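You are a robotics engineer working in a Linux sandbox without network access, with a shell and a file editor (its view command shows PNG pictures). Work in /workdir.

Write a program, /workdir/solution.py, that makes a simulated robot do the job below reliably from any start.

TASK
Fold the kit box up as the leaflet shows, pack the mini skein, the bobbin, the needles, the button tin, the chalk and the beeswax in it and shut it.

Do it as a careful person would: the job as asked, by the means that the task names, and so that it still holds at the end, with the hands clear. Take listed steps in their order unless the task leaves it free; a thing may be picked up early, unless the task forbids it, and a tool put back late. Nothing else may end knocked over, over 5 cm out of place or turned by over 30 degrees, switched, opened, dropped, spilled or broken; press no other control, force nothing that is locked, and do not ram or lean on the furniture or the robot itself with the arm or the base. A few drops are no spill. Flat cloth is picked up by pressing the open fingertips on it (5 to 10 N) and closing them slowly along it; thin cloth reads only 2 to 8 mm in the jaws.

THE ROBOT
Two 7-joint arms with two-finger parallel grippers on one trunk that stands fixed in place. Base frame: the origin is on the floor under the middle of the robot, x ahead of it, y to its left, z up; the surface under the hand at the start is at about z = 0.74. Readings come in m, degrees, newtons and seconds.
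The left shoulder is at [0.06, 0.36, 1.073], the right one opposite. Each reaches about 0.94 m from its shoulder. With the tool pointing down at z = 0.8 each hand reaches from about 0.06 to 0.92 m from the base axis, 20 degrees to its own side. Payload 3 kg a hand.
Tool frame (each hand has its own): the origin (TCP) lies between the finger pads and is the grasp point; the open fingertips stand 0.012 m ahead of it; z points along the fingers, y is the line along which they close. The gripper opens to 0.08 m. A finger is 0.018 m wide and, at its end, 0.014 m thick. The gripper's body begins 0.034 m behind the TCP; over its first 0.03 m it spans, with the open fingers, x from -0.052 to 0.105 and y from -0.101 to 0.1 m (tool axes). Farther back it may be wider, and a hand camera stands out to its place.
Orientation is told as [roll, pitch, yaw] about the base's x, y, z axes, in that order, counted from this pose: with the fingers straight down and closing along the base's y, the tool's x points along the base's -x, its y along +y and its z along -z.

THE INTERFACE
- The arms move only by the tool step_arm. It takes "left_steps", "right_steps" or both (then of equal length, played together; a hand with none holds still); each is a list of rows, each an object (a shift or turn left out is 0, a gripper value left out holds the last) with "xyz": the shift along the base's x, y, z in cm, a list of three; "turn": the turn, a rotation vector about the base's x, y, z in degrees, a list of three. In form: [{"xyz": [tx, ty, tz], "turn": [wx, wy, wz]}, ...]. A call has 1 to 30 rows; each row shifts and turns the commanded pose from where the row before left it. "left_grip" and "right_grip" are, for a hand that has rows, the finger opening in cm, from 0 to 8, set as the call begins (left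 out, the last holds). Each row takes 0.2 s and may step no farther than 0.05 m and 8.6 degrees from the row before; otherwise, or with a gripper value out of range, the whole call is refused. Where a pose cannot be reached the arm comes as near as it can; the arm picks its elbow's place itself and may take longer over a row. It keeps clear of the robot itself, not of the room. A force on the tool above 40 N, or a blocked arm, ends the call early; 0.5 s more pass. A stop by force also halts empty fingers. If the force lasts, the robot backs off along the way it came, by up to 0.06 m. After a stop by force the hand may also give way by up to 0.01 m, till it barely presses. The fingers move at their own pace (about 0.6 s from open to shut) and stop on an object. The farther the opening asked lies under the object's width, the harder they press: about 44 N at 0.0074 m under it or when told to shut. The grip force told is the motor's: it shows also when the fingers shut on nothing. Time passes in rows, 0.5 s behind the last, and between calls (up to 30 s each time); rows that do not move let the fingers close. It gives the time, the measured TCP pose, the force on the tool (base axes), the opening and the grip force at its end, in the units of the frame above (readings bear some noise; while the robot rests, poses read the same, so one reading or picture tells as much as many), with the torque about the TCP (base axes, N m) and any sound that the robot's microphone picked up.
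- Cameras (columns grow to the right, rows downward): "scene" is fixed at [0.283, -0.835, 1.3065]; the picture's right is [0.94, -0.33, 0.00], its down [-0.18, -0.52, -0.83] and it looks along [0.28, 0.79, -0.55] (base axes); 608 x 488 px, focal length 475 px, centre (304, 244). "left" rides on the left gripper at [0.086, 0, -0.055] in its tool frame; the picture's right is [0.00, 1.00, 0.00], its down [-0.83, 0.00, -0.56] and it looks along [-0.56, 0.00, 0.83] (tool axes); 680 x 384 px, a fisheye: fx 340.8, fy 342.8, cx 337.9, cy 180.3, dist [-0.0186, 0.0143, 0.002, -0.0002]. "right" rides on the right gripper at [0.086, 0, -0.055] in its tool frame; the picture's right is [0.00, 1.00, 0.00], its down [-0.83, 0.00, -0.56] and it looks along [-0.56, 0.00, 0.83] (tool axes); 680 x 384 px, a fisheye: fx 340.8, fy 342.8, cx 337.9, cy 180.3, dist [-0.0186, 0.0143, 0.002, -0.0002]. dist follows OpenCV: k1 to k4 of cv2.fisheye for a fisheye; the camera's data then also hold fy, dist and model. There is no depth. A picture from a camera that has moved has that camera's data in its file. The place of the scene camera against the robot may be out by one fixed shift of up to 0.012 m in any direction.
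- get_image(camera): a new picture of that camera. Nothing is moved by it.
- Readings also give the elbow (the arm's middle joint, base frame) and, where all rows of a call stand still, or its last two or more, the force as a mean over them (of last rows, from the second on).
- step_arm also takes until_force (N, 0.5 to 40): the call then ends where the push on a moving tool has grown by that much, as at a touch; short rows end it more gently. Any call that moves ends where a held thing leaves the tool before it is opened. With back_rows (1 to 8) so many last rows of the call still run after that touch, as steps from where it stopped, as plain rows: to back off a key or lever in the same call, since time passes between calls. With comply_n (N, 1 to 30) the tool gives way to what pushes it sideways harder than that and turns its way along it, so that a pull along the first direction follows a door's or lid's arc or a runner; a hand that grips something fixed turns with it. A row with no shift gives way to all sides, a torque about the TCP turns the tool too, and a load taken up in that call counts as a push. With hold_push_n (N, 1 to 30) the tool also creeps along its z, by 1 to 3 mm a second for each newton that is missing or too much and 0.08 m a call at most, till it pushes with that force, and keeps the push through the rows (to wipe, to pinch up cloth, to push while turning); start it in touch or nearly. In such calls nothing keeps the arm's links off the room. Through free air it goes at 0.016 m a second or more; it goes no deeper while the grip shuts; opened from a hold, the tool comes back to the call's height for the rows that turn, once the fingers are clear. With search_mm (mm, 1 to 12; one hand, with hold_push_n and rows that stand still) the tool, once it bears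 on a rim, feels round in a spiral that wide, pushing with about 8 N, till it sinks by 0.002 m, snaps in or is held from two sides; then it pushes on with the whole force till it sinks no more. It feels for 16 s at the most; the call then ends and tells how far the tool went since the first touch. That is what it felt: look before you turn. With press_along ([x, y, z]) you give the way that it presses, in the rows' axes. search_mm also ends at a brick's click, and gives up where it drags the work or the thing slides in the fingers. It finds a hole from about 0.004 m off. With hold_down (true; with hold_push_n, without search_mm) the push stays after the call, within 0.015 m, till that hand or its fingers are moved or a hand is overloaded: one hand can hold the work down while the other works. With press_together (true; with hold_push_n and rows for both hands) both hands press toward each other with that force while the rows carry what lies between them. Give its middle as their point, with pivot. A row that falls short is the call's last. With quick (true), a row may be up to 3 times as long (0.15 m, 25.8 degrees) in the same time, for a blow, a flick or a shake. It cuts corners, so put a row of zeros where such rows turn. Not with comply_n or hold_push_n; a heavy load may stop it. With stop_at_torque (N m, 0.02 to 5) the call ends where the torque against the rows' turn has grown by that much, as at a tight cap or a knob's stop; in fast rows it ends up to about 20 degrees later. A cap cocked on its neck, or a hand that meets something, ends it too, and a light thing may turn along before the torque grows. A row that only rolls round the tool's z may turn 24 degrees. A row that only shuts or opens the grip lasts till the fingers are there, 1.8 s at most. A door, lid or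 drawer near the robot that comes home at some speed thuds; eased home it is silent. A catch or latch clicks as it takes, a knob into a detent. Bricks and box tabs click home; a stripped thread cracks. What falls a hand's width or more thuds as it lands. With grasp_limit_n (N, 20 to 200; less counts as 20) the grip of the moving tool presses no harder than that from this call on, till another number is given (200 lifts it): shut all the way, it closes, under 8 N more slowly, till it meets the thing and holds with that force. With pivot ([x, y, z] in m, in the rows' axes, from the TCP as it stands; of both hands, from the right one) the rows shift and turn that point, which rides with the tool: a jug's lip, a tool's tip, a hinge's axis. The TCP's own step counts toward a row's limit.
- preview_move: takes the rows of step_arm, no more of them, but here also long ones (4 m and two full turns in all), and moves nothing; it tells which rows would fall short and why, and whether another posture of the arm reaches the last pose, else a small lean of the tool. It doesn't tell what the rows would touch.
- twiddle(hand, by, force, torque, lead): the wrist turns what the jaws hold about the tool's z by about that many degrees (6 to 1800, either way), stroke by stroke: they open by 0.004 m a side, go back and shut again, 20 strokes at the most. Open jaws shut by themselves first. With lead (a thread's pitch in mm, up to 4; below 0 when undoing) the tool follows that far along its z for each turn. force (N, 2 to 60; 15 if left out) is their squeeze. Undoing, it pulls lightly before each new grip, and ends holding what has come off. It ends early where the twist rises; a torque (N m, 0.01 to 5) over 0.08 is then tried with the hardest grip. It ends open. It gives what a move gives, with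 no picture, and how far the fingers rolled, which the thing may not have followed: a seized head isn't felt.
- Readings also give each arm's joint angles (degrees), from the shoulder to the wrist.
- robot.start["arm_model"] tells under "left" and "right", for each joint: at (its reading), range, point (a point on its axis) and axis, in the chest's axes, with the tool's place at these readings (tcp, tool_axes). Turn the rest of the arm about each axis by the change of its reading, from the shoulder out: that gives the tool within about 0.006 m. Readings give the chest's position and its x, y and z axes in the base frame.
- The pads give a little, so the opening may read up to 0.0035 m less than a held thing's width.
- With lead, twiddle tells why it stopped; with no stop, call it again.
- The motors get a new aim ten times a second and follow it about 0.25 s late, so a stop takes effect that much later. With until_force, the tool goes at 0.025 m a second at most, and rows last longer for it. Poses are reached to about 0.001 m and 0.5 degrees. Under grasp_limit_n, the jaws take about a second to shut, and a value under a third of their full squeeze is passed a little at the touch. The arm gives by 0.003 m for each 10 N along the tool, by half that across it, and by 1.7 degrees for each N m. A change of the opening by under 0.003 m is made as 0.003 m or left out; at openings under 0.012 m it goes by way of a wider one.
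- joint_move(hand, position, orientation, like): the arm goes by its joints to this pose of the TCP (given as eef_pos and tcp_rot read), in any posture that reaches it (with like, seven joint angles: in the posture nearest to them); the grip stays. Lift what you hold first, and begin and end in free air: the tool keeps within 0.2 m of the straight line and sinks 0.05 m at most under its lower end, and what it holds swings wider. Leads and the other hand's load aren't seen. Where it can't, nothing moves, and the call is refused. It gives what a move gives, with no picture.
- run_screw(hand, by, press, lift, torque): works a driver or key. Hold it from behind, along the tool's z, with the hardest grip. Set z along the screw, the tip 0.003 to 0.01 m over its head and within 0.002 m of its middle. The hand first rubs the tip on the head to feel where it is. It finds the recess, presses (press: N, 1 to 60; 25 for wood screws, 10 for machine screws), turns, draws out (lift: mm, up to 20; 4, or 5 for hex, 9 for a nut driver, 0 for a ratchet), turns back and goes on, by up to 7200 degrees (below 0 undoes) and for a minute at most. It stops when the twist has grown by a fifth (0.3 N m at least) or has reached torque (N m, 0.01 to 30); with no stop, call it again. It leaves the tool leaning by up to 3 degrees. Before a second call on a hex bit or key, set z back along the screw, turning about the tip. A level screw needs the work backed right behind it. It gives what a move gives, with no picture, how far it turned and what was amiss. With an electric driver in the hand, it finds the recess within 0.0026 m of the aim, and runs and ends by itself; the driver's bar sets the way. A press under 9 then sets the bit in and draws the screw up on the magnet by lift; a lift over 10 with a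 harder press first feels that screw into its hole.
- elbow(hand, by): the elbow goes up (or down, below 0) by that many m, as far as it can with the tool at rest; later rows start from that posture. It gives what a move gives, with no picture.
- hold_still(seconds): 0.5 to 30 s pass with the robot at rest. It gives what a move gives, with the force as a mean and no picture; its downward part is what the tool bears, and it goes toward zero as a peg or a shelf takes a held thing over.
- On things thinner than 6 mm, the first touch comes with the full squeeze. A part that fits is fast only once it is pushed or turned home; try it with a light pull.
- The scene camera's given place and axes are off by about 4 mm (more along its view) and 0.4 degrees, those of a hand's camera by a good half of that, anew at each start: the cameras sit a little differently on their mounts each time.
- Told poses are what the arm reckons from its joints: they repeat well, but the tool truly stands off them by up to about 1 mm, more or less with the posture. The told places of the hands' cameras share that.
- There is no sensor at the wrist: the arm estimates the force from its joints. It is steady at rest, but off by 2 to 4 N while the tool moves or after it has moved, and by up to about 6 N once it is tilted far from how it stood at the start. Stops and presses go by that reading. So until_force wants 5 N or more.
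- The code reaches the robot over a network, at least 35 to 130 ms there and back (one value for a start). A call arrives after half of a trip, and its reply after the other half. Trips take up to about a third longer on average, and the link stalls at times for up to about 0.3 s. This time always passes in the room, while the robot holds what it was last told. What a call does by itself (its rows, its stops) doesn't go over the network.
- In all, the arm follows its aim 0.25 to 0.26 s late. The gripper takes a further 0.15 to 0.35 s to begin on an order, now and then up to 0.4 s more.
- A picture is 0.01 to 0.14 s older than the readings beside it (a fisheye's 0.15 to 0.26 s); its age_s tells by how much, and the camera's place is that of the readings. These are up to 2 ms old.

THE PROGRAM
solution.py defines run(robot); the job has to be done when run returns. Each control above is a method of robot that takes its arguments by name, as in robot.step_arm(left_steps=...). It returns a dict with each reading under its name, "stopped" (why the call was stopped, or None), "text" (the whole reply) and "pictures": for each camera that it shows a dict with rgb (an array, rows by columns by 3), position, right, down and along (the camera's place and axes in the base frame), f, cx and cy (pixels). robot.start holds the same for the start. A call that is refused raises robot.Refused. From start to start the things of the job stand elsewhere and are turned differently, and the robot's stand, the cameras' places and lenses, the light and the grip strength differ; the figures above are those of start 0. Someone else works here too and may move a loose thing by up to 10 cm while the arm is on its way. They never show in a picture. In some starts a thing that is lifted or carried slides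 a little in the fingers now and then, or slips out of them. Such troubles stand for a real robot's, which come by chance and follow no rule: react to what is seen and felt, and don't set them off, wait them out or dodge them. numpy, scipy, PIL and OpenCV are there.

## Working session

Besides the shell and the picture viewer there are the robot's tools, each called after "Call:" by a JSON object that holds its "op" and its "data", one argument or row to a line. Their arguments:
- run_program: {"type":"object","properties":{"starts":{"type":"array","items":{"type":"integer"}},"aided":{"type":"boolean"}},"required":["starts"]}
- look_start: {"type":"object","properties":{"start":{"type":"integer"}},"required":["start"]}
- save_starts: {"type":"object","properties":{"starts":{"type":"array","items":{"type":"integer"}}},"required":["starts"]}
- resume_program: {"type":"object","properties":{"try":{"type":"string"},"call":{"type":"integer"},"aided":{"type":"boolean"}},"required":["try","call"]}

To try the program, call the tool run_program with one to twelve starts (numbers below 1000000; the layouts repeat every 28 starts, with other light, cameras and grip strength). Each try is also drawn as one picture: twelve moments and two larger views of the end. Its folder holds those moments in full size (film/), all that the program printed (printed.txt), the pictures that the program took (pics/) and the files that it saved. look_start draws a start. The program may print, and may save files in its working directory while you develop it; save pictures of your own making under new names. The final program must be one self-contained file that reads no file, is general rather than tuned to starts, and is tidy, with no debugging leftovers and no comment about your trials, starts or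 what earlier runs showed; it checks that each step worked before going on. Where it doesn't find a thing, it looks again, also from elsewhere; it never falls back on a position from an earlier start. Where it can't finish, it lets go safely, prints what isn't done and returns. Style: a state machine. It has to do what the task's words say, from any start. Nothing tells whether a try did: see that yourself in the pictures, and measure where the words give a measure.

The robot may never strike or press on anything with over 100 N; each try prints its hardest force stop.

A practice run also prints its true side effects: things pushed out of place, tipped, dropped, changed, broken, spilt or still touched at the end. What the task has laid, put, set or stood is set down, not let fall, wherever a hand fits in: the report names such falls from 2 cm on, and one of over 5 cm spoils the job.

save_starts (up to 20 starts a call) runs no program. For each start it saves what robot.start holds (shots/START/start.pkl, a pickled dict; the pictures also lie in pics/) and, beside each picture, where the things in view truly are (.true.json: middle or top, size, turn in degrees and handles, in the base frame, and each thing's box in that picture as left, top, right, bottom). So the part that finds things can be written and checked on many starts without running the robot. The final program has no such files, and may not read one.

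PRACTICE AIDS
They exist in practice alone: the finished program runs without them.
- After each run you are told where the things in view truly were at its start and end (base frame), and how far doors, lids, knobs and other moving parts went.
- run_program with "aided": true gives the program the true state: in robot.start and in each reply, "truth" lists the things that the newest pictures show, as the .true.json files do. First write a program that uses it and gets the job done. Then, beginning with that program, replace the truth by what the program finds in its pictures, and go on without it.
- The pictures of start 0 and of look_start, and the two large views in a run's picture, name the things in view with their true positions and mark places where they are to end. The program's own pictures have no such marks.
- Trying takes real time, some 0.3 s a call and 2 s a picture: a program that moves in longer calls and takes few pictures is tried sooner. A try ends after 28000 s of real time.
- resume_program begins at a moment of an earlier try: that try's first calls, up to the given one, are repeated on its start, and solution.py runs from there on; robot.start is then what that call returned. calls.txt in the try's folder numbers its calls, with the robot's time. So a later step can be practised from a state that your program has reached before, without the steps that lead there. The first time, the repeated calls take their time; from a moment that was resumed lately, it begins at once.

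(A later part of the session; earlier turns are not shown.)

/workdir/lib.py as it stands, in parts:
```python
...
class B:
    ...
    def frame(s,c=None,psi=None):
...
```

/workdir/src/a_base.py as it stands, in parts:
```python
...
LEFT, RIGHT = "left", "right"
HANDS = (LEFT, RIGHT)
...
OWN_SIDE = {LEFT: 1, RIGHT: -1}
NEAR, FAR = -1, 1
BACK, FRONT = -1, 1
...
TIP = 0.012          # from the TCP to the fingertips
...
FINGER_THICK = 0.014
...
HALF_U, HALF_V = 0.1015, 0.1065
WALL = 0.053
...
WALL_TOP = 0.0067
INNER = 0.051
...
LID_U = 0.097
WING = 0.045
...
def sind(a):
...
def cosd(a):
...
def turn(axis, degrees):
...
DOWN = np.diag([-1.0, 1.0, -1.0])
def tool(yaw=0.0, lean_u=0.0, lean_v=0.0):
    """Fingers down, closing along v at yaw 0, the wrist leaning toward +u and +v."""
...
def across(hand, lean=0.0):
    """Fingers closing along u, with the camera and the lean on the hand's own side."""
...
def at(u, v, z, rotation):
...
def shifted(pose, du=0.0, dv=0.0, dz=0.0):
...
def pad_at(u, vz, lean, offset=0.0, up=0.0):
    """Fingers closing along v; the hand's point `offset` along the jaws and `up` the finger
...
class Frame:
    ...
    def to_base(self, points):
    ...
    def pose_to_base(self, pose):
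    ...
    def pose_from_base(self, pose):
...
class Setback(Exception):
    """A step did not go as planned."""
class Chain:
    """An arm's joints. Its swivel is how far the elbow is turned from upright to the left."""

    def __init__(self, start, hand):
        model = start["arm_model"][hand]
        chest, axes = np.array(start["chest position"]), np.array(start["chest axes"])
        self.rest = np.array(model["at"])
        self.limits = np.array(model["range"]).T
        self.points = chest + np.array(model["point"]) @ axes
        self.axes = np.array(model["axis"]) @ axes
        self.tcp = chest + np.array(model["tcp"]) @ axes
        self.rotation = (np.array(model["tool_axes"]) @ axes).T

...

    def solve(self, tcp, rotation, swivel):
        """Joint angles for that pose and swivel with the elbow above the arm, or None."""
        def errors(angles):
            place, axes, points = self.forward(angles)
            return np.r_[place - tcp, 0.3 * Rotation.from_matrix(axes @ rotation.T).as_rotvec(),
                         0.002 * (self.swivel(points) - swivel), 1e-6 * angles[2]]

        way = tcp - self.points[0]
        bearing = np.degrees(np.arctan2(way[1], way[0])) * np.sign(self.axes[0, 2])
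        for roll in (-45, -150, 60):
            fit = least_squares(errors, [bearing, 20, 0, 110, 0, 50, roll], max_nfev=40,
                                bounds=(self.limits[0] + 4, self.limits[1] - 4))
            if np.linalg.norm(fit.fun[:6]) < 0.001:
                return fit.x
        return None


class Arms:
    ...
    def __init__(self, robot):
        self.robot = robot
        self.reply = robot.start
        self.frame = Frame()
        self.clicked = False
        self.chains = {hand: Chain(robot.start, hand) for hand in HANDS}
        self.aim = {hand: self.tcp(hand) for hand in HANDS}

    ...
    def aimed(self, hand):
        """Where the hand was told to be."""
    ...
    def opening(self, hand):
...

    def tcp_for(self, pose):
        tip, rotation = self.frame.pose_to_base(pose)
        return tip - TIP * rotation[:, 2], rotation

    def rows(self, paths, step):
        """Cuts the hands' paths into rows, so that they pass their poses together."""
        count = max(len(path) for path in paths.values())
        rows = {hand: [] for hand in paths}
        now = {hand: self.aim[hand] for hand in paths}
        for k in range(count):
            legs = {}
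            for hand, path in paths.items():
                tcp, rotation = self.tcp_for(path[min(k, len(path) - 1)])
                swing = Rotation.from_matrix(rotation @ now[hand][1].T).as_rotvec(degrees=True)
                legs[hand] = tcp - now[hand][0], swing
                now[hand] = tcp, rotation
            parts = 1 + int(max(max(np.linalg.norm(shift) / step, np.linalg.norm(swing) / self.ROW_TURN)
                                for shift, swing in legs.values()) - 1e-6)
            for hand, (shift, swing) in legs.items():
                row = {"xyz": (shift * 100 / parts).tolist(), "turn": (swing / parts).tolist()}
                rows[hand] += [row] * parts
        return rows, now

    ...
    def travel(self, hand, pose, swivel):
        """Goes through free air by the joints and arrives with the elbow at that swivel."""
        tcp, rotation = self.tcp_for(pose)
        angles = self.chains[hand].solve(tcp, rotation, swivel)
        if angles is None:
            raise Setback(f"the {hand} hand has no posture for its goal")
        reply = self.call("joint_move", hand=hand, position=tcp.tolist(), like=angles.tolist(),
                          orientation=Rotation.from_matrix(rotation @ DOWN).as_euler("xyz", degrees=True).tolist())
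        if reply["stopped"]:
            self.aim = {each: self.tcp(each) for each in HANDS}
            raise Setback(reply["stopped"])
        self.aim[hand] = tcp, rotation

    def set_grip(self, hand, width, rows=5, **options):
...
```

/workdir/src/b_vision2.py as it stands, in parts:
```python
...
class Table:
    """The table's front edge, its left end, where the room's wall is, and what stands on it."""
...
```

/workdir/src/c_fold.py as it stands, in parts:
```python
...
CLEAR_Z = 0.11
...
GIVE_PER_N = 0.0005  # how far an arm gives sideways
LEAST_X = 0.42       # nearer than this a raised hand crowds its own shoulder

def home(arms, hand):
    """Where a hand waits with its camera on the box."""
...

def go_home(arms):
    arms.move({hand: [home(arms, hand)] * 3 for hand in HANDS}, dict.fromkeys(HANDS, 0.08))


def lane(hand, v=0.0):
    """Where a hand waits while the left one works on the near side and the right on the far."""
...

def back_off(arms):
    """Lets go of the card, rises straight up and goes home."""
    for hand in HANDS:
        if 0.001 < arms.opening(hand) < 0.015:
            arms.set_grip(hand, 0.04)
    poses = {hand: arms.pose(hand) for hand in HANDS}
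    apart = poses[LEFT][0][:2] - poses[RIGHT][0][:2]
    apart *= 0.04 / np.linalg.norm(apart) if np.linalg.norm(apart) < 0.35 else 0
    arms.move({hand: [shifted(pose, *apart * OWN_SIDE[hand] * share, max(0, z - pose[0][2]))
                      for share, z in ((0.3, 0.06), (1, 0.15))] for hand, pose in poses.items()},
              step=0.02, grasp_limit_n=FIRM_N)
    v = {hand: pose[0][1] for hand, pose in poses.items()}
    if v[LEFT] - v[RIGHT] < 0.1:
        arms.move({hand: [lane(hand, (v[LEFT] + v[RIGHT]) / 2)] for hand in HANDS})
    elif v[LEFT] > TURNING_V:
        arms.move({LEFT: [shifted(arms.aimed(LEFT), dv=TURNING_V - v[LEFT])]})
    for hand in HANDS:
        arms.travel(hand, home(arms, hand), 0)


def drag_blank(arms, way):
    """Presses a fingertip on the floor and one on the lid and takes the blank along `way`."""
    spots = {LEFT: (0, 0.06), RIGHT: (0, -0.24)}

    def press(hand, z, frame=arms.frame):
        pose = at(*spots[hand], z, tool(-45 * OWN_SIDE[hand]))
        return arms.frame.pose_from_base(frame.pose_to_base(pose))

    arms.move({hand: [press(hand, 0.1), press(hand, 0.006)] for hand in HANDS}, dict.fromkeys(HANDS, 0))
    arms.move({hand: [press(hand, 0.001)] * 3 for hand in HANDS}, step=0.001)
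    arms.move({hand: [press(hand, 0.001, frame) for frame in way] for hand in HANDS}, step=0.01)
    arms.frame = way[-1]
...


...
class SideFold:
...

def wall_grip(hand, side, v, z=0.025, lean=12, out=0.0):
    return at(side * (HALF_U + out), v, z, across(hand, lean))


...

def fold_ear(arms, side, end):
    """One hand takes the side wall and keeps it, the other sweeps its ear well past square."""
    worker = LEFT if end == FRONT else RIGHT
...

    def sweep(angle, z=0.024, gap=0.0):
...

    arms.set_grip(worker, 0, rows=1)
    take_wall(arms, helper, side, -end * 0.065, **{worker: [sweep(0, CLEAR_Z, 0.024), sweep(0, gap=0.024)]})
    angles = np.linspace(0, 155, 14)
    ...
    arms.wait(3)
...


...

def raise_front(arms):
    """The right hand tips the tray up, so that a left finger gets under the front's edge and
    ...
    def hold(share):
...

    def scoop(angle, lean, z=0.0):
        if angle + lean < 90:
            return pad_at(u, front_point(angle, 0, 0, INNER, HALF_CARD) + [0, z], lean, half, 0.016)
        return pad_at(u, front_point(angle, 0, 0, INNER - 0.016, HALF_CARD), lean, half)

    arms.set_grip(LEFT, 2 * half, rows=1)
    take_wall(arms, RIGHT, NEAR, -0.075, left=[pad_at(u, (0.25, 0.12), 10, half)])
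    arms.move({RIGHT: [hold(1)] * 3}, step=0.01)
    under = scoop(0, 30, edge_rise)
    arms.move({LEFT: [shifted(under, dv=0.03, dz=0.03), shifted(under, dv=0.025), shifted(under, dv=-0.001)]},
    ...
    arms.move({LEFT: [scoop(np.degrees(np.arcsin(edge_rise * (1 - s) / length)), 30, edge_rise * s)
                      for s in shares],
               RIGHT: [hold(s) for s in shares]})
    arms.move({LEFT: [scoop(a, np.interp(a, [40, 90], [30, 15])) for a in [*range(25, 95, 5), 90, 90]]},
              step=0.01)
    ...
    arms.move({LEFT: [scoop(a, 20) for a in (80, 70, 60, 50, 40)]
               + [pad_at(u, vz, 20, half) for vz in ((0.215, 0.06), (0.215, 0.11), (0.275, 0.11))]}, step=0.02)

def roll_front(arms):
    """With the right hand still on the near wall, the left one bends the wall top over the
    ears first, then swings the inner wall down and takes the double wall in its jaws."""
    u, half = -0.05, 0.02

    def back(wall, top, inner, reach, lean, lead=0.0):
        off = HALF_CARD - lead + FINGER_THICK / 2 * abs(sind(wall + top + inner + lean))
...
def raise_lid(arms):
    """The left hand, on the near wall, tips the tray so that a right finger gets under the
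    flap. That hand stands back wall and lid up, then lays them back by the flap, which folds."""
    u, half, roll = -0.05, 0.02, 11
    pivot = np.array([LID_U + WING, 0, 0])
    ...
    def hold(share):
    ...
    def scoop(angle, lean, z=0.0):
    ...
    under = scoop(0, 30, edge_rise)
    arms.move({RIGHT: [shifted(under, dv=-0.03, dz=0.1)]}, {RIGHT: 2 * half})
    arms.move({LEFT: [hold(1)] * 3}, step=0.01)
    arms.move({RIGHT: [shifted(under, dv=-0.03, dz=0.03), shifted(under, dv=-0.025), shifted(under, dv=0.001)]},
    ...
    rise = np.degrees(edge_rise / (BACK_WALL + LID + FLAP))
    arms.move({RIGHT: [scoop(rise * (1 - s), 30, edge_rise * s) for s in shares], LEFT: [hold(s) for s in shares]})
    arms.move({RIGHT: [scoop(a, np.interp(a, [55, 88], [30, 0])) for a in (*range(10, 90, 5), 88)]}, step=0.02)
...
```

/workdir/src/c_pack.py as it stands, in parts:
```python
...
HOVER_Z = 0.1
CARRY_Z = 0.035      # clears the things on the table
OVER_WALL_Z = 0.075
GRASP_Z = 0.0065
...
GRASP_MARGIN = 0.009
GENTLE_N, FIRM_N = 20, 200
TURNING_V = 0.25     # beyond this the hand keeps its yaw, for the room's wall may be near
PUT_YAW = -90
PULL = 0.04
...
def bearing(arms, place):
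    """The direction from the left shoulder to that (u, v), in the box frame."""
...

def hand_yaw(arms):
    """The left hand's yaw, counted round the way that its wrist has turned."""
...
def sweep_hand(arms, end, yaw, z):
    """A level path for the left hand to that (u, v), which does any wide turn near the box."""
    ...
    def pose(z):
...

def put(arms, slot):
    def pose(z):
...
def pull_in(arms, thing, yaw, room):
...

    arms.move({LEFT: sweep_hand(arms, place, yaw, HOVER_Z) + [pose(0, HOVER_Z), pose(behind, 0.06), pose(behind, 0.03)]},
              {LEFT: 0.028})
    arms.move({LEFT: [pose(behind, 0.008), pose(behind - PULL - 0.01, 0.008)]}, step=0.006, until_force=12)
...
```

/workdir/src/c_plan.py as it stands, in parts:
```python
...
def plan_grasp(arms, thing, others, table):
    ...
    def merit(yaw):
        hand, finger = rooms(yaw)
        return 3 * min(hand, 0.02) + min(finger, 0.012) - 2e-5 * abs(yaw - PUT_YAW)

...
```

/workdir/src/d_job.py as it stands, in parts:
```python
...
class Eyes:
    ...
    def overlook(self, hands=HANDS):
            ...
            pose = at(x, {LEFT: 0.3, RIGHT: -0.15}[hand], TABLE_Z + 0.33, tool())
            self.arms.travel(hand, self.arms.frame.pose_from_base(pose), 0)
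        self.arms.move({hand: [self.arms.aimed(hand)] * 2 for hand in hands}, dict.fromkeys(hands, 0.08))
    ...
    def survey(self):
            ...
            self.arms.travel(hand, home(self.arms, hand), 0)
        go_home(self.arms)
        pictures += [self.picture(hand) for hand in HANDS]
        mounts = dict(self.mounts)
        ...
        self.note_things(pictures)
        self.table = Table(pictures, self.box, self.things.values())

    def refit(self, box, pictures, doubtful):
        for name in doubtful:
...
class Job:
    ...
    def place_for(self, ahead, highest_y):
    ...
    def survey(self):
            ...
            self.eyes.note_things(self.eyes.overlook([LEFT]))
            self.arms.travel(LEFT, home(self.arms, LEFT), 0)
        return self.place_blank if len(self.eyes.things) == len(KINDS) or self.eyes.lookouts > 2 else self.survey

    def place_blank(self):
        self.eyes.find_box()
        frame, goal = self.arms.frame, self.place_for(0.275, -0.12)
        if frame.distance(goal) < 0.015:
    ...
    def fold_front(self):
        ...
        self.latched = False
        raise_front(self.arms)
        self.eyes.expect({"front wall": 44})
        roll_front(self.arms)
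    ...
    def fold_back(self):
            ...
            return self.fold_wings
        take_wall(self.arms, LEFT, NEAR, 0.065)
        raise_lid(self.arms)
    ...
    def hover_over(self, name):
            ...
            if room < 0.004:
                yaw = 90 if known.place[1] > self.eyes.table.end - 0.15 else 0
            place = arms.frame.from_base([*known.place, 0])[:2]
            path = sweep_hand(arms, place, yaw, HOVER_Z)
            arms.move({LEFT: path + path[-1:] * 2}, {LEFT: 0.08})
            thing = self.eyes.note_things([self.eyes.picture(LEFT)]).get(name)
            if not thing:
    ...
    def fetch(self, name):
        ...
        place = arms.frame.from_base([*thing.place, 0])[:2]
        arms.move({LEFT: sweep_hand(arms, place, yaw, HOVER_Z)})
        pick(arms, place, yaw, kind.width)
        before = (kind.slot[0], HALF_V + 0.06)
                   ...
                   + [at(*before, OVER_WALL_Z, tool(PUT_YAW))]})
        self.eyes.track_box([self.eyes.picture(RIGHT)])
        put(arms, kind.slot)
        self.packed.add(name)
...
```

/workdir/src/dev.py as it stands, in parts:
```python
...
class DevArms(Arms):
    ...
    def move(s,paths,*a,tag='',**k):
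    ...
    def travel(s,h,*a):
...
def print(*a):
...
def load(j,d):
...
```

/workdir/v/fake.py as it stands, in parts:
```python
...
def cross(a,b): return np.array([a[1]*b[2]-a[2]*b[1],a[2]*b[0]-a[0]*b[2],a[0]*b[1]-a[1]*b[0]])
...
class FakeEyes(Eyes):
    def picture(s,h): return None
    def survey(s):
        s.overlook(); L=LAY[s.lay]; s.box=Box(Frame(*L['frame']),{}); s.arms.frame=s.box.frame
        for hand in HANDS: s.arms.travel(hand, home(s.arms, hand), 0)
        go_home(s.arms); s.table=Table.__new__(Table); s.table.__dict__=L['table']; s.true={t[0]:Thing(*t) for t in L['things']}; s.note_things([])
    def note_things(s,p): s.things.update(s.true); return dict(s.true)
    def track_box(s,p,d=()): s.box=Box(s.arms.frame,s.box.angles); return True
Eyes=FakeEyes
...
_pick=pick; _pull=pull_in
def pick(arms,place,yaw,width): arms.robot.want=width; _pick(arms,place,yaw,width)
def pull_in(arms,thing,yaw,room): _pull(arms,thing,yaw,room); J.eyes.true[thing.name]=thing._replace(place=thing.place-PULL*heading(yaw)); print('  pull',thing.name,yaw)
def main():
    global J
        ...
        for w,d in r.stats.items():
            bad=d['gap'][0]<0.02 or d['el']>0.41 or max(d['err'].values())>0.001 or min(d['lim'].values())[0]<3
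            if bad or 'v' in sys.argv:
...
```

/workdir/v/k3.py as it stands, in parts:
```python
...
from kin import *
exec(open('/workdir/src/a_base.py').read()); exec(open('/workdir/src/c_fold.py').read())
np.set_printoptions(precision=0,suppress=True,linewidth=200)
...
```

```bash
cd /workdir && cp -r src src_083 && python3 - <<'EOF'
import re
s=open('src/c_fold.py').read()
def rep(a,b,cnt=1):
    global s
    assert a in s,a
    s=s.replace(a,b,cnt)
rep('''def go_home(arms):
    arms.move({hand: [home(arms, hand)] * 3 for hand in HANDS}, dict.fromkeys(HANDS, 0.08))
''','''def go_home(arms, hands=HANDS):
    for hand in hands:
        if np.linalg.norm(arms.aimed(hand)[0] - home(arms, hand)[0]) > 0.03:
            arms.travel(hand, home(arms, hand), 0)
    arms.move({hand: [home(arms, hand)] * 2 for hand in hands}, dict.fromkeys(hands, 0.08))
''')
a=s.index('def back_off'); b=s.index('def drag_blank')
s=s[:a]+'''def back_off(arms):
    """Takes the hands up and apart, one that holds the card last, lest the card springs away."""
    poses = {hand: arms.pose(hand) for hand in HANDS}
    apart = poses[LEFT][0][:2] - poses[RIGHT][0][:2]
    apart *= 0.04 / np.linalg.norm(apart) if np.linalg.norm(apart) < 0.35 else 0

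    def rise(hand):
        z = poses[hand][0][2]
        return [shifted(poses[hand], *apart * OWN_SIDE[hand] * share, max(least, height - z))
                for share, least, height in ((0.3, 0.03, 0.08), (1, 0.05, 0.14))]

    holding = [hand for hand in HANDS if 0.001 < arms.opening(hand) < 0.015]
    free = [hand for hand in HANDS if hand not in holding]
    for hands in filter(None, [free] + [[hand] for hand in holding]):
        if hands[0] in holding:
            arms.set_grip(hands[0], 0.04, grasp_limit_n=FIRM_N)
        try:
            arms.move({hand: rise(hand) for hand in hands}, step=0.02)
        except Setback:
            if min(arms.pose(hand)[0][2] for hand in hands) < 0.075:
                raise
    v = {hand: pose[0][1] for hand, pose in poses.items()}
    if v[LEFT] - v[RIGHT] < 0.1:
        arms.move({hand: [lane(hand, (v[LEFT] + v[RIGHT]) / 2)] for hand in HANDS})
    elif v[LEFT] > TURNING_V:
        arms.move({LEFT: [shifted(arms.aimed(LEFT), dv=TURNING_V - v[LEFT])]})
    go_home(arms)


'''+s[b:]
a=s.index('def wall_grip'); b=s.index('def fold_ear')
s=s[:a]+'''def wall_grip(hand, side, v, z=0.025, out=0.0):
    """Above the wall the hand leans toward the tray's middle, which spares a folded elbow."""
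    lean = np.interp(z, [0.025, 0.085], [0, -side * 12])
    return at(side * (HALF_U + out), v, z, turn("y", lean) @ across(hand, 12))


def take_wall(arms, hand, side, end, **along):
    """Pinches a side wall toward that end; `along` gives paths for the other hand meanwhile."""
    v = end * 0.07
    arms.travel(hand, wall_grip(hand, side, v, CLEAR_Z + 0.02, -side * 0.03), {LEFT: 0, RIGHT: -30}[hand])
    arms.move({hand: [wall_grip(hand, side, v, z, 0.003) for z in (0.08, 0.025)], **along}, {hand: 0.04})
    arms.move({hand: [wall_grip(hand, side, v)] * 6}, {hand: 0})
    if not 0.001 < arms.opening(hand) < 0.005:
        raise Setback("the side wall is not in the jaws")


def leave_wall(arms, hand):
    u, v, _ = arms.aimed(hand)[0]
    side = np.sign(u)
    arms.move({hand: [arms.aimed(hand)] * 4 + [wall_grip(hand, side, v, 0.08),
                                               wall_grip(hand, side, v, CLEAR_Z + 0.02, -side * 0.03)]}, {hand: 0.04})


def tipped(pose, share):
    """A pose that rides with the tray while its far side is raised by that share of TIPPING."""
    pivot, rotation = np.array([-LID_U - WING, 0, 0]), turn("y", -TIPPING * share)
    return pivot + rotation @ (pose[0] - pivot), rotation @ pose[1]


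'''+s[b:]
rep("LEAST_X = 0.42 ","TIPPING = 11         # degrees by which the tray is tipped to get a finger under an edge\nLEAST_X = 0.42 ")
rep("take_wall(arms, helper, side, -end * 0.065,","take_wall(arms, helper, side, -end,")
a=s.index('def raise_front'); b=s.index('    def scoop(angle, lean, z=0.0):\n        if angle + lean < 90:\n            return pad_at(u, front_point')
s=s[:a]+'''FRONT_U, HALF_OPEN = 0.055, 0.02


def before_front():
    return pad_at(FRONT_U, (0.275, 0.11), 20, HALF_OPEN)


def raise_front(arms):
    """The right hand, on the far wall, tips the tray so that a left finger gets under the front's
    edge and stands the front wall up."""
    u, half, held = FRONT_U, HALF_OPEN, arms.aimed(RIGHT)
    length = WALL + WALL_TOP + INNER
    edge_rise = (LID_U + WING + u) * sind(TIPPING)

'''+s[b:]
rep('''    arms.set_grip(LEFT, 2 * half, rows=1)
    take_wall(arms, RIGHT, NEAR, -0.075, left=[pad_at(u, (0.25, 0.12), 10, half)])
    arms.move({RIGHT: [hold(1)] * 3}, step=0.01)
''','''    arms.move({RIGHT: [tipped(held, 1)] * 3}, step=0.01)
''')
rep("RIGHT: [hold(s) for s in shares]})\n    arms.move({LEFT: [scoop(a, np","RIGHT: [tipped(held, s) for s in shares]})\n    arms.move({LEFT: [scoop(a, np")
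rep("for vz in ((0.215, 0.06), (0.215, 0.11), (0.275, 0.11))]}, step=0.02)","for vz in ((0.215, 0.06), (0.215, 0.11))] + [before_front()]}, step=0.02)")
rep("With the right hand still on the near wall","With the right hand still on the far wall")
rep("    u, half = -0.05, 0.02\n\n    def back(","    u, half = FRONT_U, HALF_OPEN\n\n    def back(")
rep('''    """The left hand, on the near wall, tips''','''    """The left hand, on the far wall, tips''')
a=s.index('    u, half, roll = -0.05, 0.02, 11'); b=s.index('    def scoop(angle, lean, z=0.0):\n        if angle + lean < 90:\n            return pad_at(u, lid_point')
s=s[:a]+'''    u, half, held = 0.05, HALF_OPEN, arms.aimed(LEFT)
    edge_rise = (LID_U + WING + u) * sind(TIPPING)

'''+s[b:]
rep("arms.move({LEFT: [hold(1)] * 3}, step=0.01)","arms.move({LEFT: [tipped(held, 1)] * 3}, step=0.01)")
rep("for s in shares], LEFT: [hold(s) for s in shares]})","for s in shares],\n               LEFT: [tipped(held, s) for s in shares]})")
rep("    arms.move({RIGHT: [shifted(under, dv=-0.03, dz=0.1)]}, {RIGHT: 2 * half})\n    arms.move({LEFT: [tipped(held, 1)] * 3}, step=0.01)",
    "    arms.travel(RIGHT, shifted(under, dv=-0.03, dz=0.1), 0)\n    arms.move({LEFT: [tipped(held, 1)] * 3, RIGHT: [arms.aimed(RIGHT)]}, {RIGHT: 2 * half}, step=0.01)")
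open('src/c_fold.py','w').write(s)

s=open('src/d_job.py').read()
rep('''        for hand in HANDS:
            self.arms.travel(hand, home(self.arms, hand), 0)
        go_home(self.arms)
''','''        go_home(self.arms)
''')
s=s.replace("            self.arms.travel(LEFT, home(self.arms, LEFT), 0)\n","            go_home(self.arms, [LEFT])\n")
rep("self.place_for(0.275, -0.12)","self.place_for(0.275, -0.08)")
rep('''        raise_front(self.arms)
''','''        self.arms.travel(LEFT, before_front(), 0)
        self.arms.set_grip(LEFT, 2 * HALF_OPEN, rows=1)
        take_wall(self.arms, RIGHT, FAR, BACK)
        if angles["front wall"] < 30:
            raise_front(self.arms)
''')
rep("take_wall(self.arms, LEFT, NEAR, 0.065)","take_wall(self.arms, LEFT, FAR, FRONT)")
rep('''            path = sweep_hand(arms, place, yaw, HOVER_Z)
            arms.move({LEFT: path + path[-1:] * 2}, {LEFT: 0.08})
''','''            fly_over(arms, place, yaw)
''')
rep("        arms.move({LEFT: sweep_hand(arms, place, yaw, HOVER_Z)})\n","        fly_over(arms, place, yaw)\n")
open('src/d_job.py','w').write(s)

s=open('src/c_pack.py').read()
rep('''def pick(arms''','''def fly_over(arms, place, yaw):
    """Takes the open left hand over that (u, v), by the joints where the way is long."""
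    now, goal = arms.aimed(LEFT)[0], at(*place, HOVER_Z, tool(yaw))
    if np.linalg.norm(now[:2] - place) > 0.05 or abs(hand_yaw(arms) - yaw) > 30:
        if now[1] > TURNING_V:
            arms.move({LEFT: [shifted(arms.aimed(LEFT), dv=TURNING_V - now[1], dz=0.02)]})
        arms.travel(LEFT, shifted(goal, dv=min(0, TURNING_V - place[1]), dz=0.02), 0)
    arms.move({LEFT: [goal] * 3}, {LEFT: 0.08})


def pick(arms''')
rep('''    arms.move({LEFT: sweep_hand(arms, place, yaw, HOVER_Z) + [pose(0, HOVER_Z), pose(behind, 0.06), pose(behind, 0.03)]},
              {LEFT: 0.028})''','''    fly_over(arms, place, yaw)
    arms.move({LEFT: [pose(0, HOVER_Z), pose(behind, 0.06), pose(behind, 0.03)]}, {LEFT: 0.028})''')
open('src/c_pack.py','w').write(s)
EOF
sed -i 's/^        for hand in HANDS: s.arms.travel(hand, home(s.arms, hand), 0)$//' v/fake.py; time python3 v/fake.py 8 17 13 20 16 0 5
```

```text
Setback while trying to fold the front ears in: the right hand has no posture for its goal
Setback while trying to fold the front ears in: the right hand has no posture for its goal
Setback while trying to fold the front ears in: the right hand has no posture for its goal
Setback while trying to fold the front ears in: the right hand has no posture for its goal
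Setback while trying to fold the front ears in: the right hand has no posture for its goal
Not done: fold the front ears in; fold the front wall and lock its tabs; fold the back ears, the back wall and the flap; fold the lid's wings; pack the things; shut the lid
=== layout 8 t=215
  survey.go_home*                  gap 124 wrist/hand el 0.41 L: q4 12 e0 s-0 R: q4 14 e0 s0
Setback while trying to fold the front ears in: the right hand has no posture for its goal
Setback while trying to fold the front ears in: the right hand has no posture for its goal
Setback while trying to fold the front ears in: the right hand has no posture for its goal
Setback while trying to fold the front ears in: the right hand has no posture for its goal
Setback while trying to fold the front ears in: the right hand has no posture for its goal
Not done: fold the front ears in; fold the front wall and lock its tabs; fold the back ears, the back wall and the flap; fold the lid's wings; pack the things; shut the lid
=== layout 17 t=215
  fold_sides.run                   gap 41 flange/cam el 0.42 L: q4 4 e0 s-9 R: q4 34 e0 s-11
  fold_sides.go_home*              gap 274 flange/hand el 0.42 L: q4 4 e0 s-0 R: q4 14 e0 s0
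Setback while trying to fold the front ears in: the right hand has no posture for its goal
Setback while trying to fold the front ears in: the right hand has no posture for its goal
Setback while trying to fold the front ears in: the right hand has no posture for its goal
Setback while trying to fold the front ears in: the right hand has no posture for its goal
Setback while trying to fold the front ears in: the right hand has no posture for its goal
Not done: fold the front ears in; fold the front wall and lock its tabs; fold the back ears, the back wall and the flap; fold the lid's wings; pack the things; shut the lid
=== layout 13 t=216
Setback while trying to fold the front ears in: the right hand has no posture for its goal
Setback while trying to fold the front ears in: the right hand has no posture for its goal
Setback while trying to fold the front ears in: the right hand has no posture for its goal
Setback while trying to fold the front ears in: the right hand has no posture for its goal
Setback while trying to fold the front ears in: the right hand has no posture for its goal
Not done: fold the front ears in; fold the front wall and lock its tabs; fold the back ears, the back wall and the flap; fold the lid's wings; pack the things; shut the lid
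=== layout 20 t=216
  fold_sides.close_in              gap 73 hand/cam el 0.39 L: q4 2 e0 s11 R: q4 35 e0 s-40
  fold_sides.run                   gap 41 flange/cam el 0.43 L: q4 2 e0 s-10 R: q4 33 e0 s-10
  fold_sides.go_home*              gap 272 flange/hand el 0.43 L: q4 2 e0 s-0 R: q4 14 e0 s-0
  pull chalk 90
The box is folded, packed and shut.
=== layout 16 t=664
  fold_wings.lift_edge             gap 7 hand/cam el 0.14 L: q2 37 e0 s-1 R: q2 30 e0 s-40
  pull needles 90
The box is folded, packed and shut.
=== layout 0 t=662
  fold_wings.lift_edge             gap 7 hand/cam el 0.15 L: q2 37 e0 s-1 R: q2 30 e0 s-40
  pull beeswax 90
The box is folded, packed and shut.
=== layout 5 t=664
  fold_wings.lift_edge             gap 7 hand/cam el 0.15 L: q2 41 e0 s2 R: q2 33 e0 s-40
real	0m11.233s
user	0m11.001s
sys	0m0.136s
```

```bash
cd /workdir && python3 - <<'EOF'
s=open('src/c_fold.py').read()
def rep(a,b,cnt=1):
    global s
    assert a in s,a
    s=s.replace(a,b,cnt)
rep('''    lean = np.interp(z, [0.025, 0.085], [0, -side * 12])
    return at(side * (HALF_U + out), v, z, turn("y", lean) @ across(hand, 12))
''','''    lean = np.interp(z, [0.025, 0.07, CLEAR_Z], [0, -side * 14, 0])
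    return at(side * (HALF_U + out), v, z, turn("y", lean) @ across(hand, 12))
''')
rep("wall_grip(hand, side, v, CLEAR_Z + 0.02, -side * 0.03), {LEFT","wall_grip(hand, side, v, CLEAR_Z, -0.08), {LEFT")
rep("for z in (0.08, 0.025)], **along}","for z in (0.07, 0.025)], **along}")
rep('''    arms.move({hand: [arms.aimed(hand)] * 4 + [wall_grip(hand, side, v, 0.08),
                                               wall_grip(hand, side, v, CLEAR_Z + 0.02, -side * 0.03)]}, {hand: 0.04})''',
'''    arms.move({hand: [arms.aimed(hand)] * 4 + [wall_grip(hand, side, v, 0.07), wall_grip(hand, side, v, CLEAR_Z, -0.08)]},
              {hand: 0.04})''')
open('src/c_fold.py','w').write(s)
s=open('src/d_job.py').read()
rep("self.place_for(0.275, -0.08)","self.place_for(0.275, -0.1)")
open('src/d_job.py','w').write(s)
EOF
time python3 v/fake.py 8 17 13 20 15 26 | grep -v Setback
```

```text
Not done: pack the things; shut the lid
=== layout 8 t=623
  survey.go_home*                  gap 124 wrist/hand el 0.41 L: q4 12 e0 s-0 R: q4 14 e0 s0
  fold_back.fold_ear               gap 79 flange/flange el 0.36 R: q4 3 e0 s1
  fold_back.take_wall              gap 115 fore/wrist el 0.29 L: q4 16 e0 s2 R: q4 1 e0 s-8
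  fold_wings.lift_edge             gap 7 hand/cam el 0.16 L: q7 24 e0 s10 R: q4 28 e0 s-38
  pack.overlook*                   gap 405 wrist/fore el 0.41 L: q4 12 e0 s-0
  pack.go_home*                    gap 405 wrist/fore el 0.41 L: q4 12 e0 s-0
Not done: pack the things; shut the lid
=== layout 17 t=645
  fold_back.fold_ear               gap 79 flange/flange el 0.36 R: q4 3 e0 s2
  fold_back.take_wall              gap 117 fore/wrist el 0.29 L: q4 17 e0 s2 R: q4 0 e0 s-7
  fold_wings.lift_edge             gap 7 hand/cam el 0.16 L: q7 25 e0 s10 R: q4 29 e0 s-38
  pack.fly_over                    gap 483 flange/fore el 0.54 L: q4 0 e0 s35
  pack.pick                        gap 562 fore/fore el 0.56 L: q4 2 e0 s26
  pack.fetch                       gap 376 flange/fore el 0.51 L: q4 7 e0 s39
  pack.put                         gap 169 flange/fore el 0.41 L: q1 0 e0 s54
  .go_home*                        gap 275 flange/fore el 0.48 L: q1 12 e0 s-0 R: q4 15 e0 s0
  pack.overlook*                   gap 405 wrist/fore el 0.41 L: q4 12 e0 s-0
  pack.go_home*                    gap 405 wrist/fore el 0.41 L: q4 12 e0 s-0
The box is folded, packed and shut.
=== layout 13 t=644
  fold_back.take_wall              gap 137 flange/flange el 0.27 L: q4 22 e0 s2 R: q4 1 e0 s-6
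  fold_wings.lift_edge             gap 7 hand/cam el 0.15 L: q7 33 e0 s6 R: q4 33 e0 s-39
  pack.fly_over                    gap 465 flange/fore el 0.38 L: q4 1 e0 s-2
  pack.pick                        gap 469 flange/fore el 0.37 L: q4 1 e0 s-2
The box is folded, packed and shut.
=== layout 20 t=647
  fold_sides.run                   gap 41 flange/cam el 0.41 L: q4 5 e0 s-9 R: q4 32 e0 s-8
  fold_sides.go_home*              gap 272 flange/hand el 0.41 L: q4 5 e0 s-0 R: q4 14 e0 s-0
  fold_back.take_wall              gap 72 fore/fore el 0.29 L: q4 16 e0 s2 R: q4 1 e0 s21
  fold_wings.lift_edge             gap 7 hand/cam el 0.16 L: q7 24 e0 s10 R: q4 27 e0 s-38
  pack.fly_over*                   gap 158 flange/fore el 0.57 L: q2 0 e0 s0
  pack.fly_over                    gap 483 flange/fore el 0.49 L: q4 1 e0 s-2
  pack.pick                        gap 564 fore/fore el 0.46 L: q4 1 e41 s-2
  pack.fetch                       gap 375 flange/fore el 0.39 L: q1 0 e0 s1
  pack.put                         gap 158 flange/fore el 0.37 L: q2 0 e141 s2
The box is folded, packed and shut.
=== layout 15 t=651
  fold_front_ears.leave_wall       gap 128 flange/flange el 0.28 R: q4 12 e73 s3
  fold_back.take_wall              gap 124 fore/wrist el 0.29 L: q4 18 e0 s2 R: q4 0 e0 s-6
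  fold_wings.lift_edge             gap 7 hand/cam el 0.16 L: q7 27 e0 s9 R: q4 31 e0 s-39
  pack.fly_over*                   gap 161 flange/fore el 0.55 L: q1 4 e0 s0
  pack.fly_over                    gap 472 flange/fore el 0.68 L: q7 0 e23 s-0
  pack.pick                        gap 499 flange/fore el 0.65 L: q4 0 e0 s-1
  pack.fetch                       gap 377 flange/fore el 0.67 L: q2 0 e154 s0
  pack.put                         gap 161 flange/fore el 0.50 L: q2 3 e0 s1
  pull beeswax 0
The box is folded, packed and shut.
=== layout 26 t=656
  survey.go_home*                  gap 131 wrist/hand el 0.41 L: q4 12 e0 s-0 R: q4 20 e0 s-0
  fold_back.take_wall              gap 135 fore/wrist el 0.28 L: q4 21 e0 s1 R: q4 2 e0 s-6
  fold_wings.lift_edge             gap 7 hand/cam el 0.16 L: q7 31 e0 s7 R: q4 35 e0 s-39
  pack.fly_over*                   gap 163 flange/fore el 0.52 L: q1 3 e0 s0
  pack.fly_over                    gap 470 hand/hand el 0.54 L: q4 0 e0 s-2
  pack.pick                        gap 532 hand/flange el 0.52 L: q4 1 e0 s-2
  pack.fetch                       gap 378 flange/fore el 0.48 L: q4 3 e0 s2
  pack.put                         gap 163 flange/fore el 0.40 L: q1 0 e0 s3
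real	0m15.441s
user	0m15.449s
sys	0m0.075s
```

```bash
cd /workdir && python3 - <<'EOF'
import pickle,numpy as np
L=pickle.load(open('v/layouts.pkl','rb'))
for s,l in L.items():
    o=[f"{t[0][:4]}({t[1][0]:.3f},{t[1][1]:.3f}) d{np.hypot(*(t[1]-[.06,.36])):.3f} y{t[2]:.0f}" for t in l['things'] if np.hypot(*(t[1]-[.06,.36]))<0.34]
    far=max(np.hypot(*(t[1]-[.06,.36])) for t in l['things'])
    print(s,'edge %.2f end %.2f far %.2f'%(l['table']['edge'],l['table']['end'],far),*o)
S=pickle.load(open('shots/8/start.pkl','rb')); print(S['chest position'],S['chest axes'])
print({s:tuple(np.round(pickle.load(open(f'shots/{s}/start.pkl','rb'))['chest position'],3)) for s in range(28)})
EOF
```

```text
0 edge 0.43 end 0.58 far 0.70
1 edge 0.43 end 0.53 far 0.76
2 edge 0.33 end 0.58 far 0.67 bees(0.372,0.237) d0.335 y32
3 edge 0.28 end 0.58 far 0.56
4 edge 0.28 end 0.53 far 0.63 bobb(0.351,0.313) d0.295 y0
5 edge 0.38 end 0.52 far 0.60
6 edge 0.28 end 0.53 far 0.66
7 edge 0.33 end 0.58 far 0.67
8 edge 0.23 end 0.53 far 0.56 butt(0.337,0.179) d0.331 y0 bees(0.334,0.309) d0.279 y35
9 edge 0.33 end 0.58 far 0.65
10 edge 0.38 end 0.52 far 0.71
11 edge 0.38 end 0.53 far 0.64
12 edge 0.23 end 0.53 far 0.57 mini(0.305,0.254) d0.267 y71
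13 edge 0.28 end 0.52 far 0.59 chal(0.362,0.317) d0.305 y114
14 edge 0.23 end 0.53 far 0.61 bobb(0.270,0.186) d0.273 y1 chal(0.329,0.279) d0.281 y175
15 edge 0.28 end 0.53 far 0.53 mini(0.347,0.186) d0.336 y167 butt(0.307,0.424) d0.255 y8
16 edge 0.43 end 0.58 far 0.64
17 edge 0.23 end 0.53 far 0.51 mini(0.378,0.307) d0.322 y91 bobb(0.335,0.394) d0.277 y3 bees(0.298,0.285) d0.250 y43
18 edge 0.23 end 0.63 far 0.59 bobb(0.305,0.244) d0.271 y6 butt(0.345,0.390) d0.287 y2
19 edge 0.43 end 0.58 far 0.72
20 edge 0.23 end 0.58 far 0.58 mini(0.332,0.289) d0.281 y21 bobb(0.385,0.375) d0.325 y7
21 edge 0.33 end 0.58 far 0.61 butt(0.380,0.260) d0.335 y3
22 edge 0.38 end 0.53 far 0.66
23 edge 0.38 end 0.53 far 0.75
24 edge 0.23 end 0.58 far 0.58 bobb(0.285,0.255) d0.248 y5 butt(0.362,0.356) d0.302 y2
25 edge 0.38 end 0.53 far 0.64
26 edge 0.28 end 0.58 far 0.61 need(0.336,0.238) d0.302 y79 butt(0.334,0.327) d0.276 y1
27 edge 0.28 end 0.58 far 0.52 bobb(0.393,0.387) d0.334 y1 butt(0.346,0.453) d0.301 y3 chal(0.382,0.273) d0.334 y45
[0.0, 0.0, 1.0729] [[1.0, 0.0, 0.0], [0.0, 1.0, 0.0], [0.0, 0.0, 1.0]]
{0: (np.float64(0.0), np.float64(-0.0), np.float64(1.073)), 1: (np.float64(-0.0), np.float64(0.0), np.float64(1.073)), 2: (np.float64(-0.0), np.float64(-0.0), np.float64(1.073)), 3: (np.float64(-0.0), np.float64(0.0), np.float64(1.073)), 4: (np.float64(0.0), np.float64(-0.0), np.float64(1.073)), 5: (np.float64(0.0), np.float64(0.0), np.float64(1.073)), 6: (np.float64(-0.0), np.float64(0.0), np.float64(1.073)), 7: (np.float64(0.0), np.float64(0.0), np.float64(1.073)), 8: (np.float64(0.0), np.float64(0.0), np.float64(1.073)), 9: (np.float64(-0.0), np.float64(0.0), np.float64(1.073)), 10: (np.float64(-0.0), np.float64(-0.0), np.float64(1.073)), 11: (np.float64(0.0), np.float64(0.0), np.float64(1.073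)), 12: (np.float64(0.0), np.float64(0.0), np.float64(1.073)), 13: (np.float64(-0.0), np.float64(0.0), np.float64(1.073)), 14: (np.float64(-0.0), np.float64(-0.0), np.float64(1.073)), 15: (np.float64(-0.0), np.float64(-0.0), np.float64(1.073)), 16: (np.float64(-0.0), np.float64(-0.0), np.float64(1.073)), 17: (np.float64(-0.0), np.float64(-0.0), np.float64(1.073)), 18: (np.float64(-0.0), np.float64(-0.0), np.float64(1.073)), 19: (np.float64(-0.0), np.float64(-0.0), np.float64(1.073)), 20: (np.float64(-0.0), np.float64(0.0), np.float64(1.073)), 21: (np.float64(0.0), np.float64(-0.0), np.float64(1.073)), 22: (np.float64(0.0), np.float64(0.0), np.float64(1.073)), 23: (np.float64(0.0), np.float64(0.0), np.float64(1.073)), 24: (np.float64(0.0), np.float64(0.0), np.float64(1.073)), 25: (np.float64(-0.0), np.float64(-0.0), np.float64(1.073)), 26: (np.float64(0.0), np.float64(-0.0), np.float64(1.073)), 27: (np.float64(-0.0), np.float64(-0.0), np.float64(1.073))}
```

```bash
cd /workdir && python3 - <<'EOF'
def rep(a,b,cnt=1):
    global s
    assert a in s,a
    s=s.replace(a,b,cnt)
s=open('src/a_base.py').read()
rep('''    def __init__(self, start, hand):
        model''','''    FOLDED = 0.228   # from shoulder to wrist, with the elbow a little short of its stop

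    def __init__(self, start, hand):
        model''')
rep('''    def solve(self, tcp, rotation, swivel):''','''    def eased(self, tip, rotation):
        """The hand's rotation, leaned away from the shoulder as far as the folded arm needs it."""
        way = tip - self.points[0]
        along = (self.tcp - self.points[5]) @ self.rotation[:, 2]
        aside = np.linalg.norm(np.cross(self.tcp - self.points[5], self.rotation[:, 2]))
        lean = Rotation.from_rotvec(np.cross([0, 0, 1], way) / np.hypot(*way[:2]), degrees=True).as_matrix()
        for _ in range(35):
            flange = way - (TIP + along) * rotation[:, 2]
            outward = way * [1, 1, 0] - rotation[:, 2] * (way[:2] @ rotation[:2, 2])
            if np.linalg.norm(flange - aside * outward / np.linalg.norm(outward)) > self.FOLDED:
                break
            rotation = lean @ rotation
        return rotation

    def solve(self, tcp, rotation, swivel):''')
rep("for roll in (-45, -150, 60):\n            fit = least_squares(errors, [bearing, 20, 0, 110, 0, 50, roll], max_nfev=40,\n                                bounds=(self.limits[0] + 4, self.limits[1] - 4))",
    "bounds = self.limits + [[3], [-3]]\n        bounds[:, 4] = -100, 100\n        for roll in (-45, -150, 60):\n            fit = least_squares(errors, [bearing, 20, 0, 110, 0, 50, roll], max_nfev=40, bounds=bounds)")
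rep('''    def tcp_for(self, pose):
        tip, rotation = self.frame.pose_to_base(pose)
''','''    def tcp_for(self, hand, pose):
        tip, rotation = self.frame.pose_to_base(pose)
        rotation = self.chains[hand].eased(tip, rotation)
''')
rep("self.tcp_for(path[min","self.tcp_for(hand, path[min")
rep("self.tcp_for(pose)","self.tcp_for(hand, pose)")
rep("        self.clicked = False\n","        self.clicked = False\n        self.turning_y = 0.38  # beyond this the left hand keeps its yaw, for the room's wall is near\n")
open('src/a_base.py','w').write(s)

s=open('src/c_fold.py').read()
rep('''    """Above the wall the hand leans toward the tray's middle, which spares a folded elbow."""
    lean = np.interp(z, [0.025, 0.07, CLEAR_Z], [0, -side * 14, 0])
    return at(side * (HALF_U + out), v, z, turn("y", lean) @ across(hand, 12))
''','''    return at(side * (HALF_U + out), v, z, across(hand, 12))
''')
rep("wall_grip(hand, side, v, CLEAR_Z, -0.08), {LEFT: 0, RIGHT: -30}[hand])","wall_grip(hand, side, v, CLEAR_Z), 0)")
a=s.index('def leave_wall'); b=s.index('def tipped')
s=s[:a]+'''def leave_wall(arms, hand):
    pose = arms.aimed(hand)
    arms.move({hand: [pose] * 4 + [shifted(pose, dz=z - pose[0][2]) for z in (0.07, CLEAR_Z)]}, {hand: 0.04})


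'''+s[b:]
rep('''    elif v[LEFT] > TURNING_V:
        arms.move({LEFT: [shifted(arms.aimed(LEFT), dv=TURNING_V - v[LEFT])]})
    go_home(arms)''','''    go_home(arms)''')
rep('''def go_home(arms, hands=HANDS):
''','''def off_the_wall(arms, pose):
    """The nearest pose from which the left hand can turn without meeting the room's wall."""
    return shifted(pose, dv=min(0, arms.turning_y - arms.frame.to_base(pose[0])[1]))


def fly(arms, hand, pose, swivel=0):
    """Travels to a pose in free air, from wherever the hand hovers."""
    if arms.aim[hand][0][1] > arms.turning_y + 0.01:
        arms.move({hand: [off_the_wall(arms, arms.aimed(hand))]})
    arms.travel(hand, off_the_wall(arms, pose), swivel)


def go_home(arms, hands=HANDS):
''')
rep("            arms.travel(hand, home(arms, hand), 0)\n","            fly(arms, hand, home(arms, hand))\n")
rep("    arms.set_grip(worker, 0, rows=1)\n    take_wall(arms, helper, side, -end, **{worker: [sweep(0, CLEAR_Z, 0.024), sweep(0, gap=0.024)]})",
    "    arms.travel(worker, sweep(0, CLEAR_Z, 0.024), 0)\n    arms.set_grip(worker, 0, rows=1)\n    take_wall(arms, helper, side, -end, **{worker: [sweep(0, z, 0.024) for z in (0.07, 0.024)]})")
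open('src/c_fold.py','w').write(s)

s=open('src/c_pack.py').read()
rep("TURNING_V = 0.25     # beyond this the hand keeps its yaw, for the room's wall may be near\n","")
a=s.index('def hand_yaw'); b=s.index('def put(')
s=s[:a]+'''def fly_over(arms, place, yaw):
    """Takes the open left hand over that (u, v), by the joints where the way is long."""
    (tip, rotation), goal = arms.aimed(LEFT), at(*place, HOVER_Z, tool(yaw))
    if np.linalg.norm(tip - goal[0]) > 0.05 or rotation[:, 1] @ goal[1][:, 1] < cosd(30):
        fly(arms, LEFT, goal)
    arms.move({LEFT: [goal] * 3}, {LEFT: 0.08})


def pick(arms, place, yaw, width, lowest):
    def pose(z):
        return at(*place, z, tool(yaw))

    slant = abs(arms.tcp_for(LEFT, pose(lowest))[1][2, 1])
    low = pose(max(lowest, 0.002 + slant * (width / 2 + GRASP_MARGIN + FINGER_THICK)))
    arms.move({LEFT: [pose(0.05), pose(0.03)]}, {LEFT: width + 2 * GRASP_MARGIN}, step=0.02)
    arms.move({LEFT: [low]}, step=0.006, until_force=12)
    arms.move({LEFT: [low] * 6}, {LEFT: 0}, grasp_limit_n=GENTLE_N)
    if not 0.7 * width < arms.opening(LEFT) < width + 0.008:
        arms.set_grip(LEFT, min(0.08, arms.opening(LEFT) + 2 * GRASP_MARGIN))
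        raise Setback("the thing is not squarely in the jaws")


def carry(arms, place, yaw, u):
    """Takes the thing low over the table to the front wall, turns it there and lifts it."""
    ways = np.linspace(place, [u, HALF_V + 0.09], 4)
    arms.move({LEFT: [at(*way, CARRY_Z, tool(yaw + bearing(arms, way) - bearing(arms, place))) for way in ways]})
    arms.travel(LEFT, at(*ways[-1], CARRY_Z, tool(PUT_YAW)), 0)
    arms.move({LEFT: [at(u, HALF_V + 0.06, OVER_WALL_Z, tool(PUT_YAW))]})


'''+s[b:]
open('src/c_pack.py','w').write(s)

s=open('src/d_job.py').read()
a=s.index('        pick(arms, place, yaw, kind.width)'); b=s.index('        self.eyes.track_box([self.eyes.picture(RIGHT)])\n        put')
s=s[:a]+'''        pick(arms, place, yaw, kind.width, GRASP_Z)
        carry(arms, place, yaw, kind.slot[0])
'''+s[b:]
rep("            self.arms.travel(hand, self.arms.frame.pose_from_base(pose), 0)","            fly(self.arms, hand, self.arms.frame.pose_from_base(pose))")
rep("        self.table = Table(pictures, self.box, self.things.values())\n","        self.table = Table(pictures, self.box, self.things.values())\n        self.arms.turning_y = self.table.end - 0.15\n")
s=s.replace("self.eyes.table.end - 0.15 else","arms.turning_y else")
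open('src/d_job.py','w').write(s)

s=open('src/c_plan.py').read()
rep('''        return 3 * min(hand, 0.02) + min(finger, 0.012) - 2e-5 * abs(yaw - PUT_YAW)''','''        slant = abs(arms.tcp_for(LEFT, at(*place, GRASP_Z, tool(yaw)))[1][2, 1])
        return 3 * min(hand, 0.02) + min(finger, 0.012) - 0.05 * slant - 2e-5 * abs(yaw - PUT_YAW)''')
open('src/c_plan.py','w').write(s)
s=open('v/fake.py').read()
rep("def pick(arms,place,yaw,width): arms.robot.want=width; _pick(arms,place,yaw,width)","def pick(arms,place,yaw,width,*a):\n    arms.robot.want=width; _pick(arms,place,yaw,width,*a); R=arms.aimed(LEFT)[1]\n    if R[2,2]>-0.999: print('  lean',np.degrees(np.arcsin(R[2,:2])).round(),'w',width,'z',arms.aimed(LEFT)[0][2].round(4))")
rep("s.note_things([])","s.note_things([]); s.arms.turning_y=s.table.end-0.15")
rep("d['el']>0.41 or max(d['err'].values())>0.001 or min(d['lim'].values())[0]<3","d['el']>0.42 or max(d['err'].values())>0.001 or min(d['lim'].values())[0]<2.5")
rep("bad=d['gap'][0]<0.02 or","bad=d['gap'][0]<(0.006 if 'wings.lift' in w else 0.02) or")
open('v/fake.py','w').write(s)
EOF
time python3 v/fake.py 8 17 13 20 15 26 12 14 18 24 | uniq
```

```text
  lean [ 4. -1.] w 0.034641016151377546 z 0.0065
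The box is folded, packed and shut.
=== layout 8 t=656
  lean [-4. -0.] w 0.03370912528670956 z 0.0065
  lean [12.  0.] w 0.034641016151377546 z 0.0065
The box is folded, packed and shut.
=== layout 17 t=658
The box is folded, packed and shut.
=== layout 13 t=657
  lean [-2. -2.] w 0.034743345841214315 z 0.0065
The box is folded, packed and shut.
=== layout 20 t=659
  lean [11. -3.] w 0.04560646362319528 z 0.0065
The box is folded, packed and shut.
=== layout 15 t=659
  pack.carry                       gap 377 flange/fore el 0.39 L: q4 2 e0 s0
  lean [ 5. -0.] w 0.04560646362319528 z 0.0065
  pull beeswax 0
The box is folded, packed and shut.
=== layout 26 t=669
  lean [ 1. -7.] w 0.034743345841214315 z 0.0069
The box is folded, packed and shut.
=== layout 12 t=657
  lean [6. 0.] w 0.03370912528670956 z 0.0065
Setback while trying to pack the things: the left hand has no posture for its goal
Not done: pack the things; shut the lid
=== layout 14 t=683
  lean [6. 0.] w 0.03370912528670956 z 0.0065
The box is folded, packed and shut.
=== layout 18 t=658
Setback while trying to pack the things: the left hand has no posture for its goal
Not done: pack the things; shut the lid
=== layout 24 t=643
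real	0m27.766s
user	0m27.327s
sys	0m0.230s
```

```bash
cd /workdir && cat >> v/fake.py <<'EOF'
EOF
python3 - <<'EOF'
s=open('/workdir/v/fake.py').read()
s=s.replace("def main():","_solve=Chain.solve\ndef solve(s,t,R,sw):\n    q=_solve(s,t,R,sw)\n    if q is None: print('  NOSOL',t,Rotation.from_matrix(R@DOWN).as_euler('xyz',degrees=True),sw)\n    return q\nChain.solve=solve\ndef main():")
open('/workdir/v/fake.py','w').write(s)
EOF
python3 v/fake.py 14 24 | sort | uniq -c
```

```text
     12   NOSOL [0.288 0.254 0.851] [  0.012  17.    -24.998] 0
     10   NOSOL [0.331 0.278 0.852] [ 1.849  8.81  -4.858] 0
      1   lean [6. 0.] w 0.03370912528670956 z 0.0065
      1 === layout 14 t=683
      1 === layout 24 t=643
      2 Not done: pack the things; shut the lid
     22 Setback while trying to pack the things: the left hand has no posture for its goal
```

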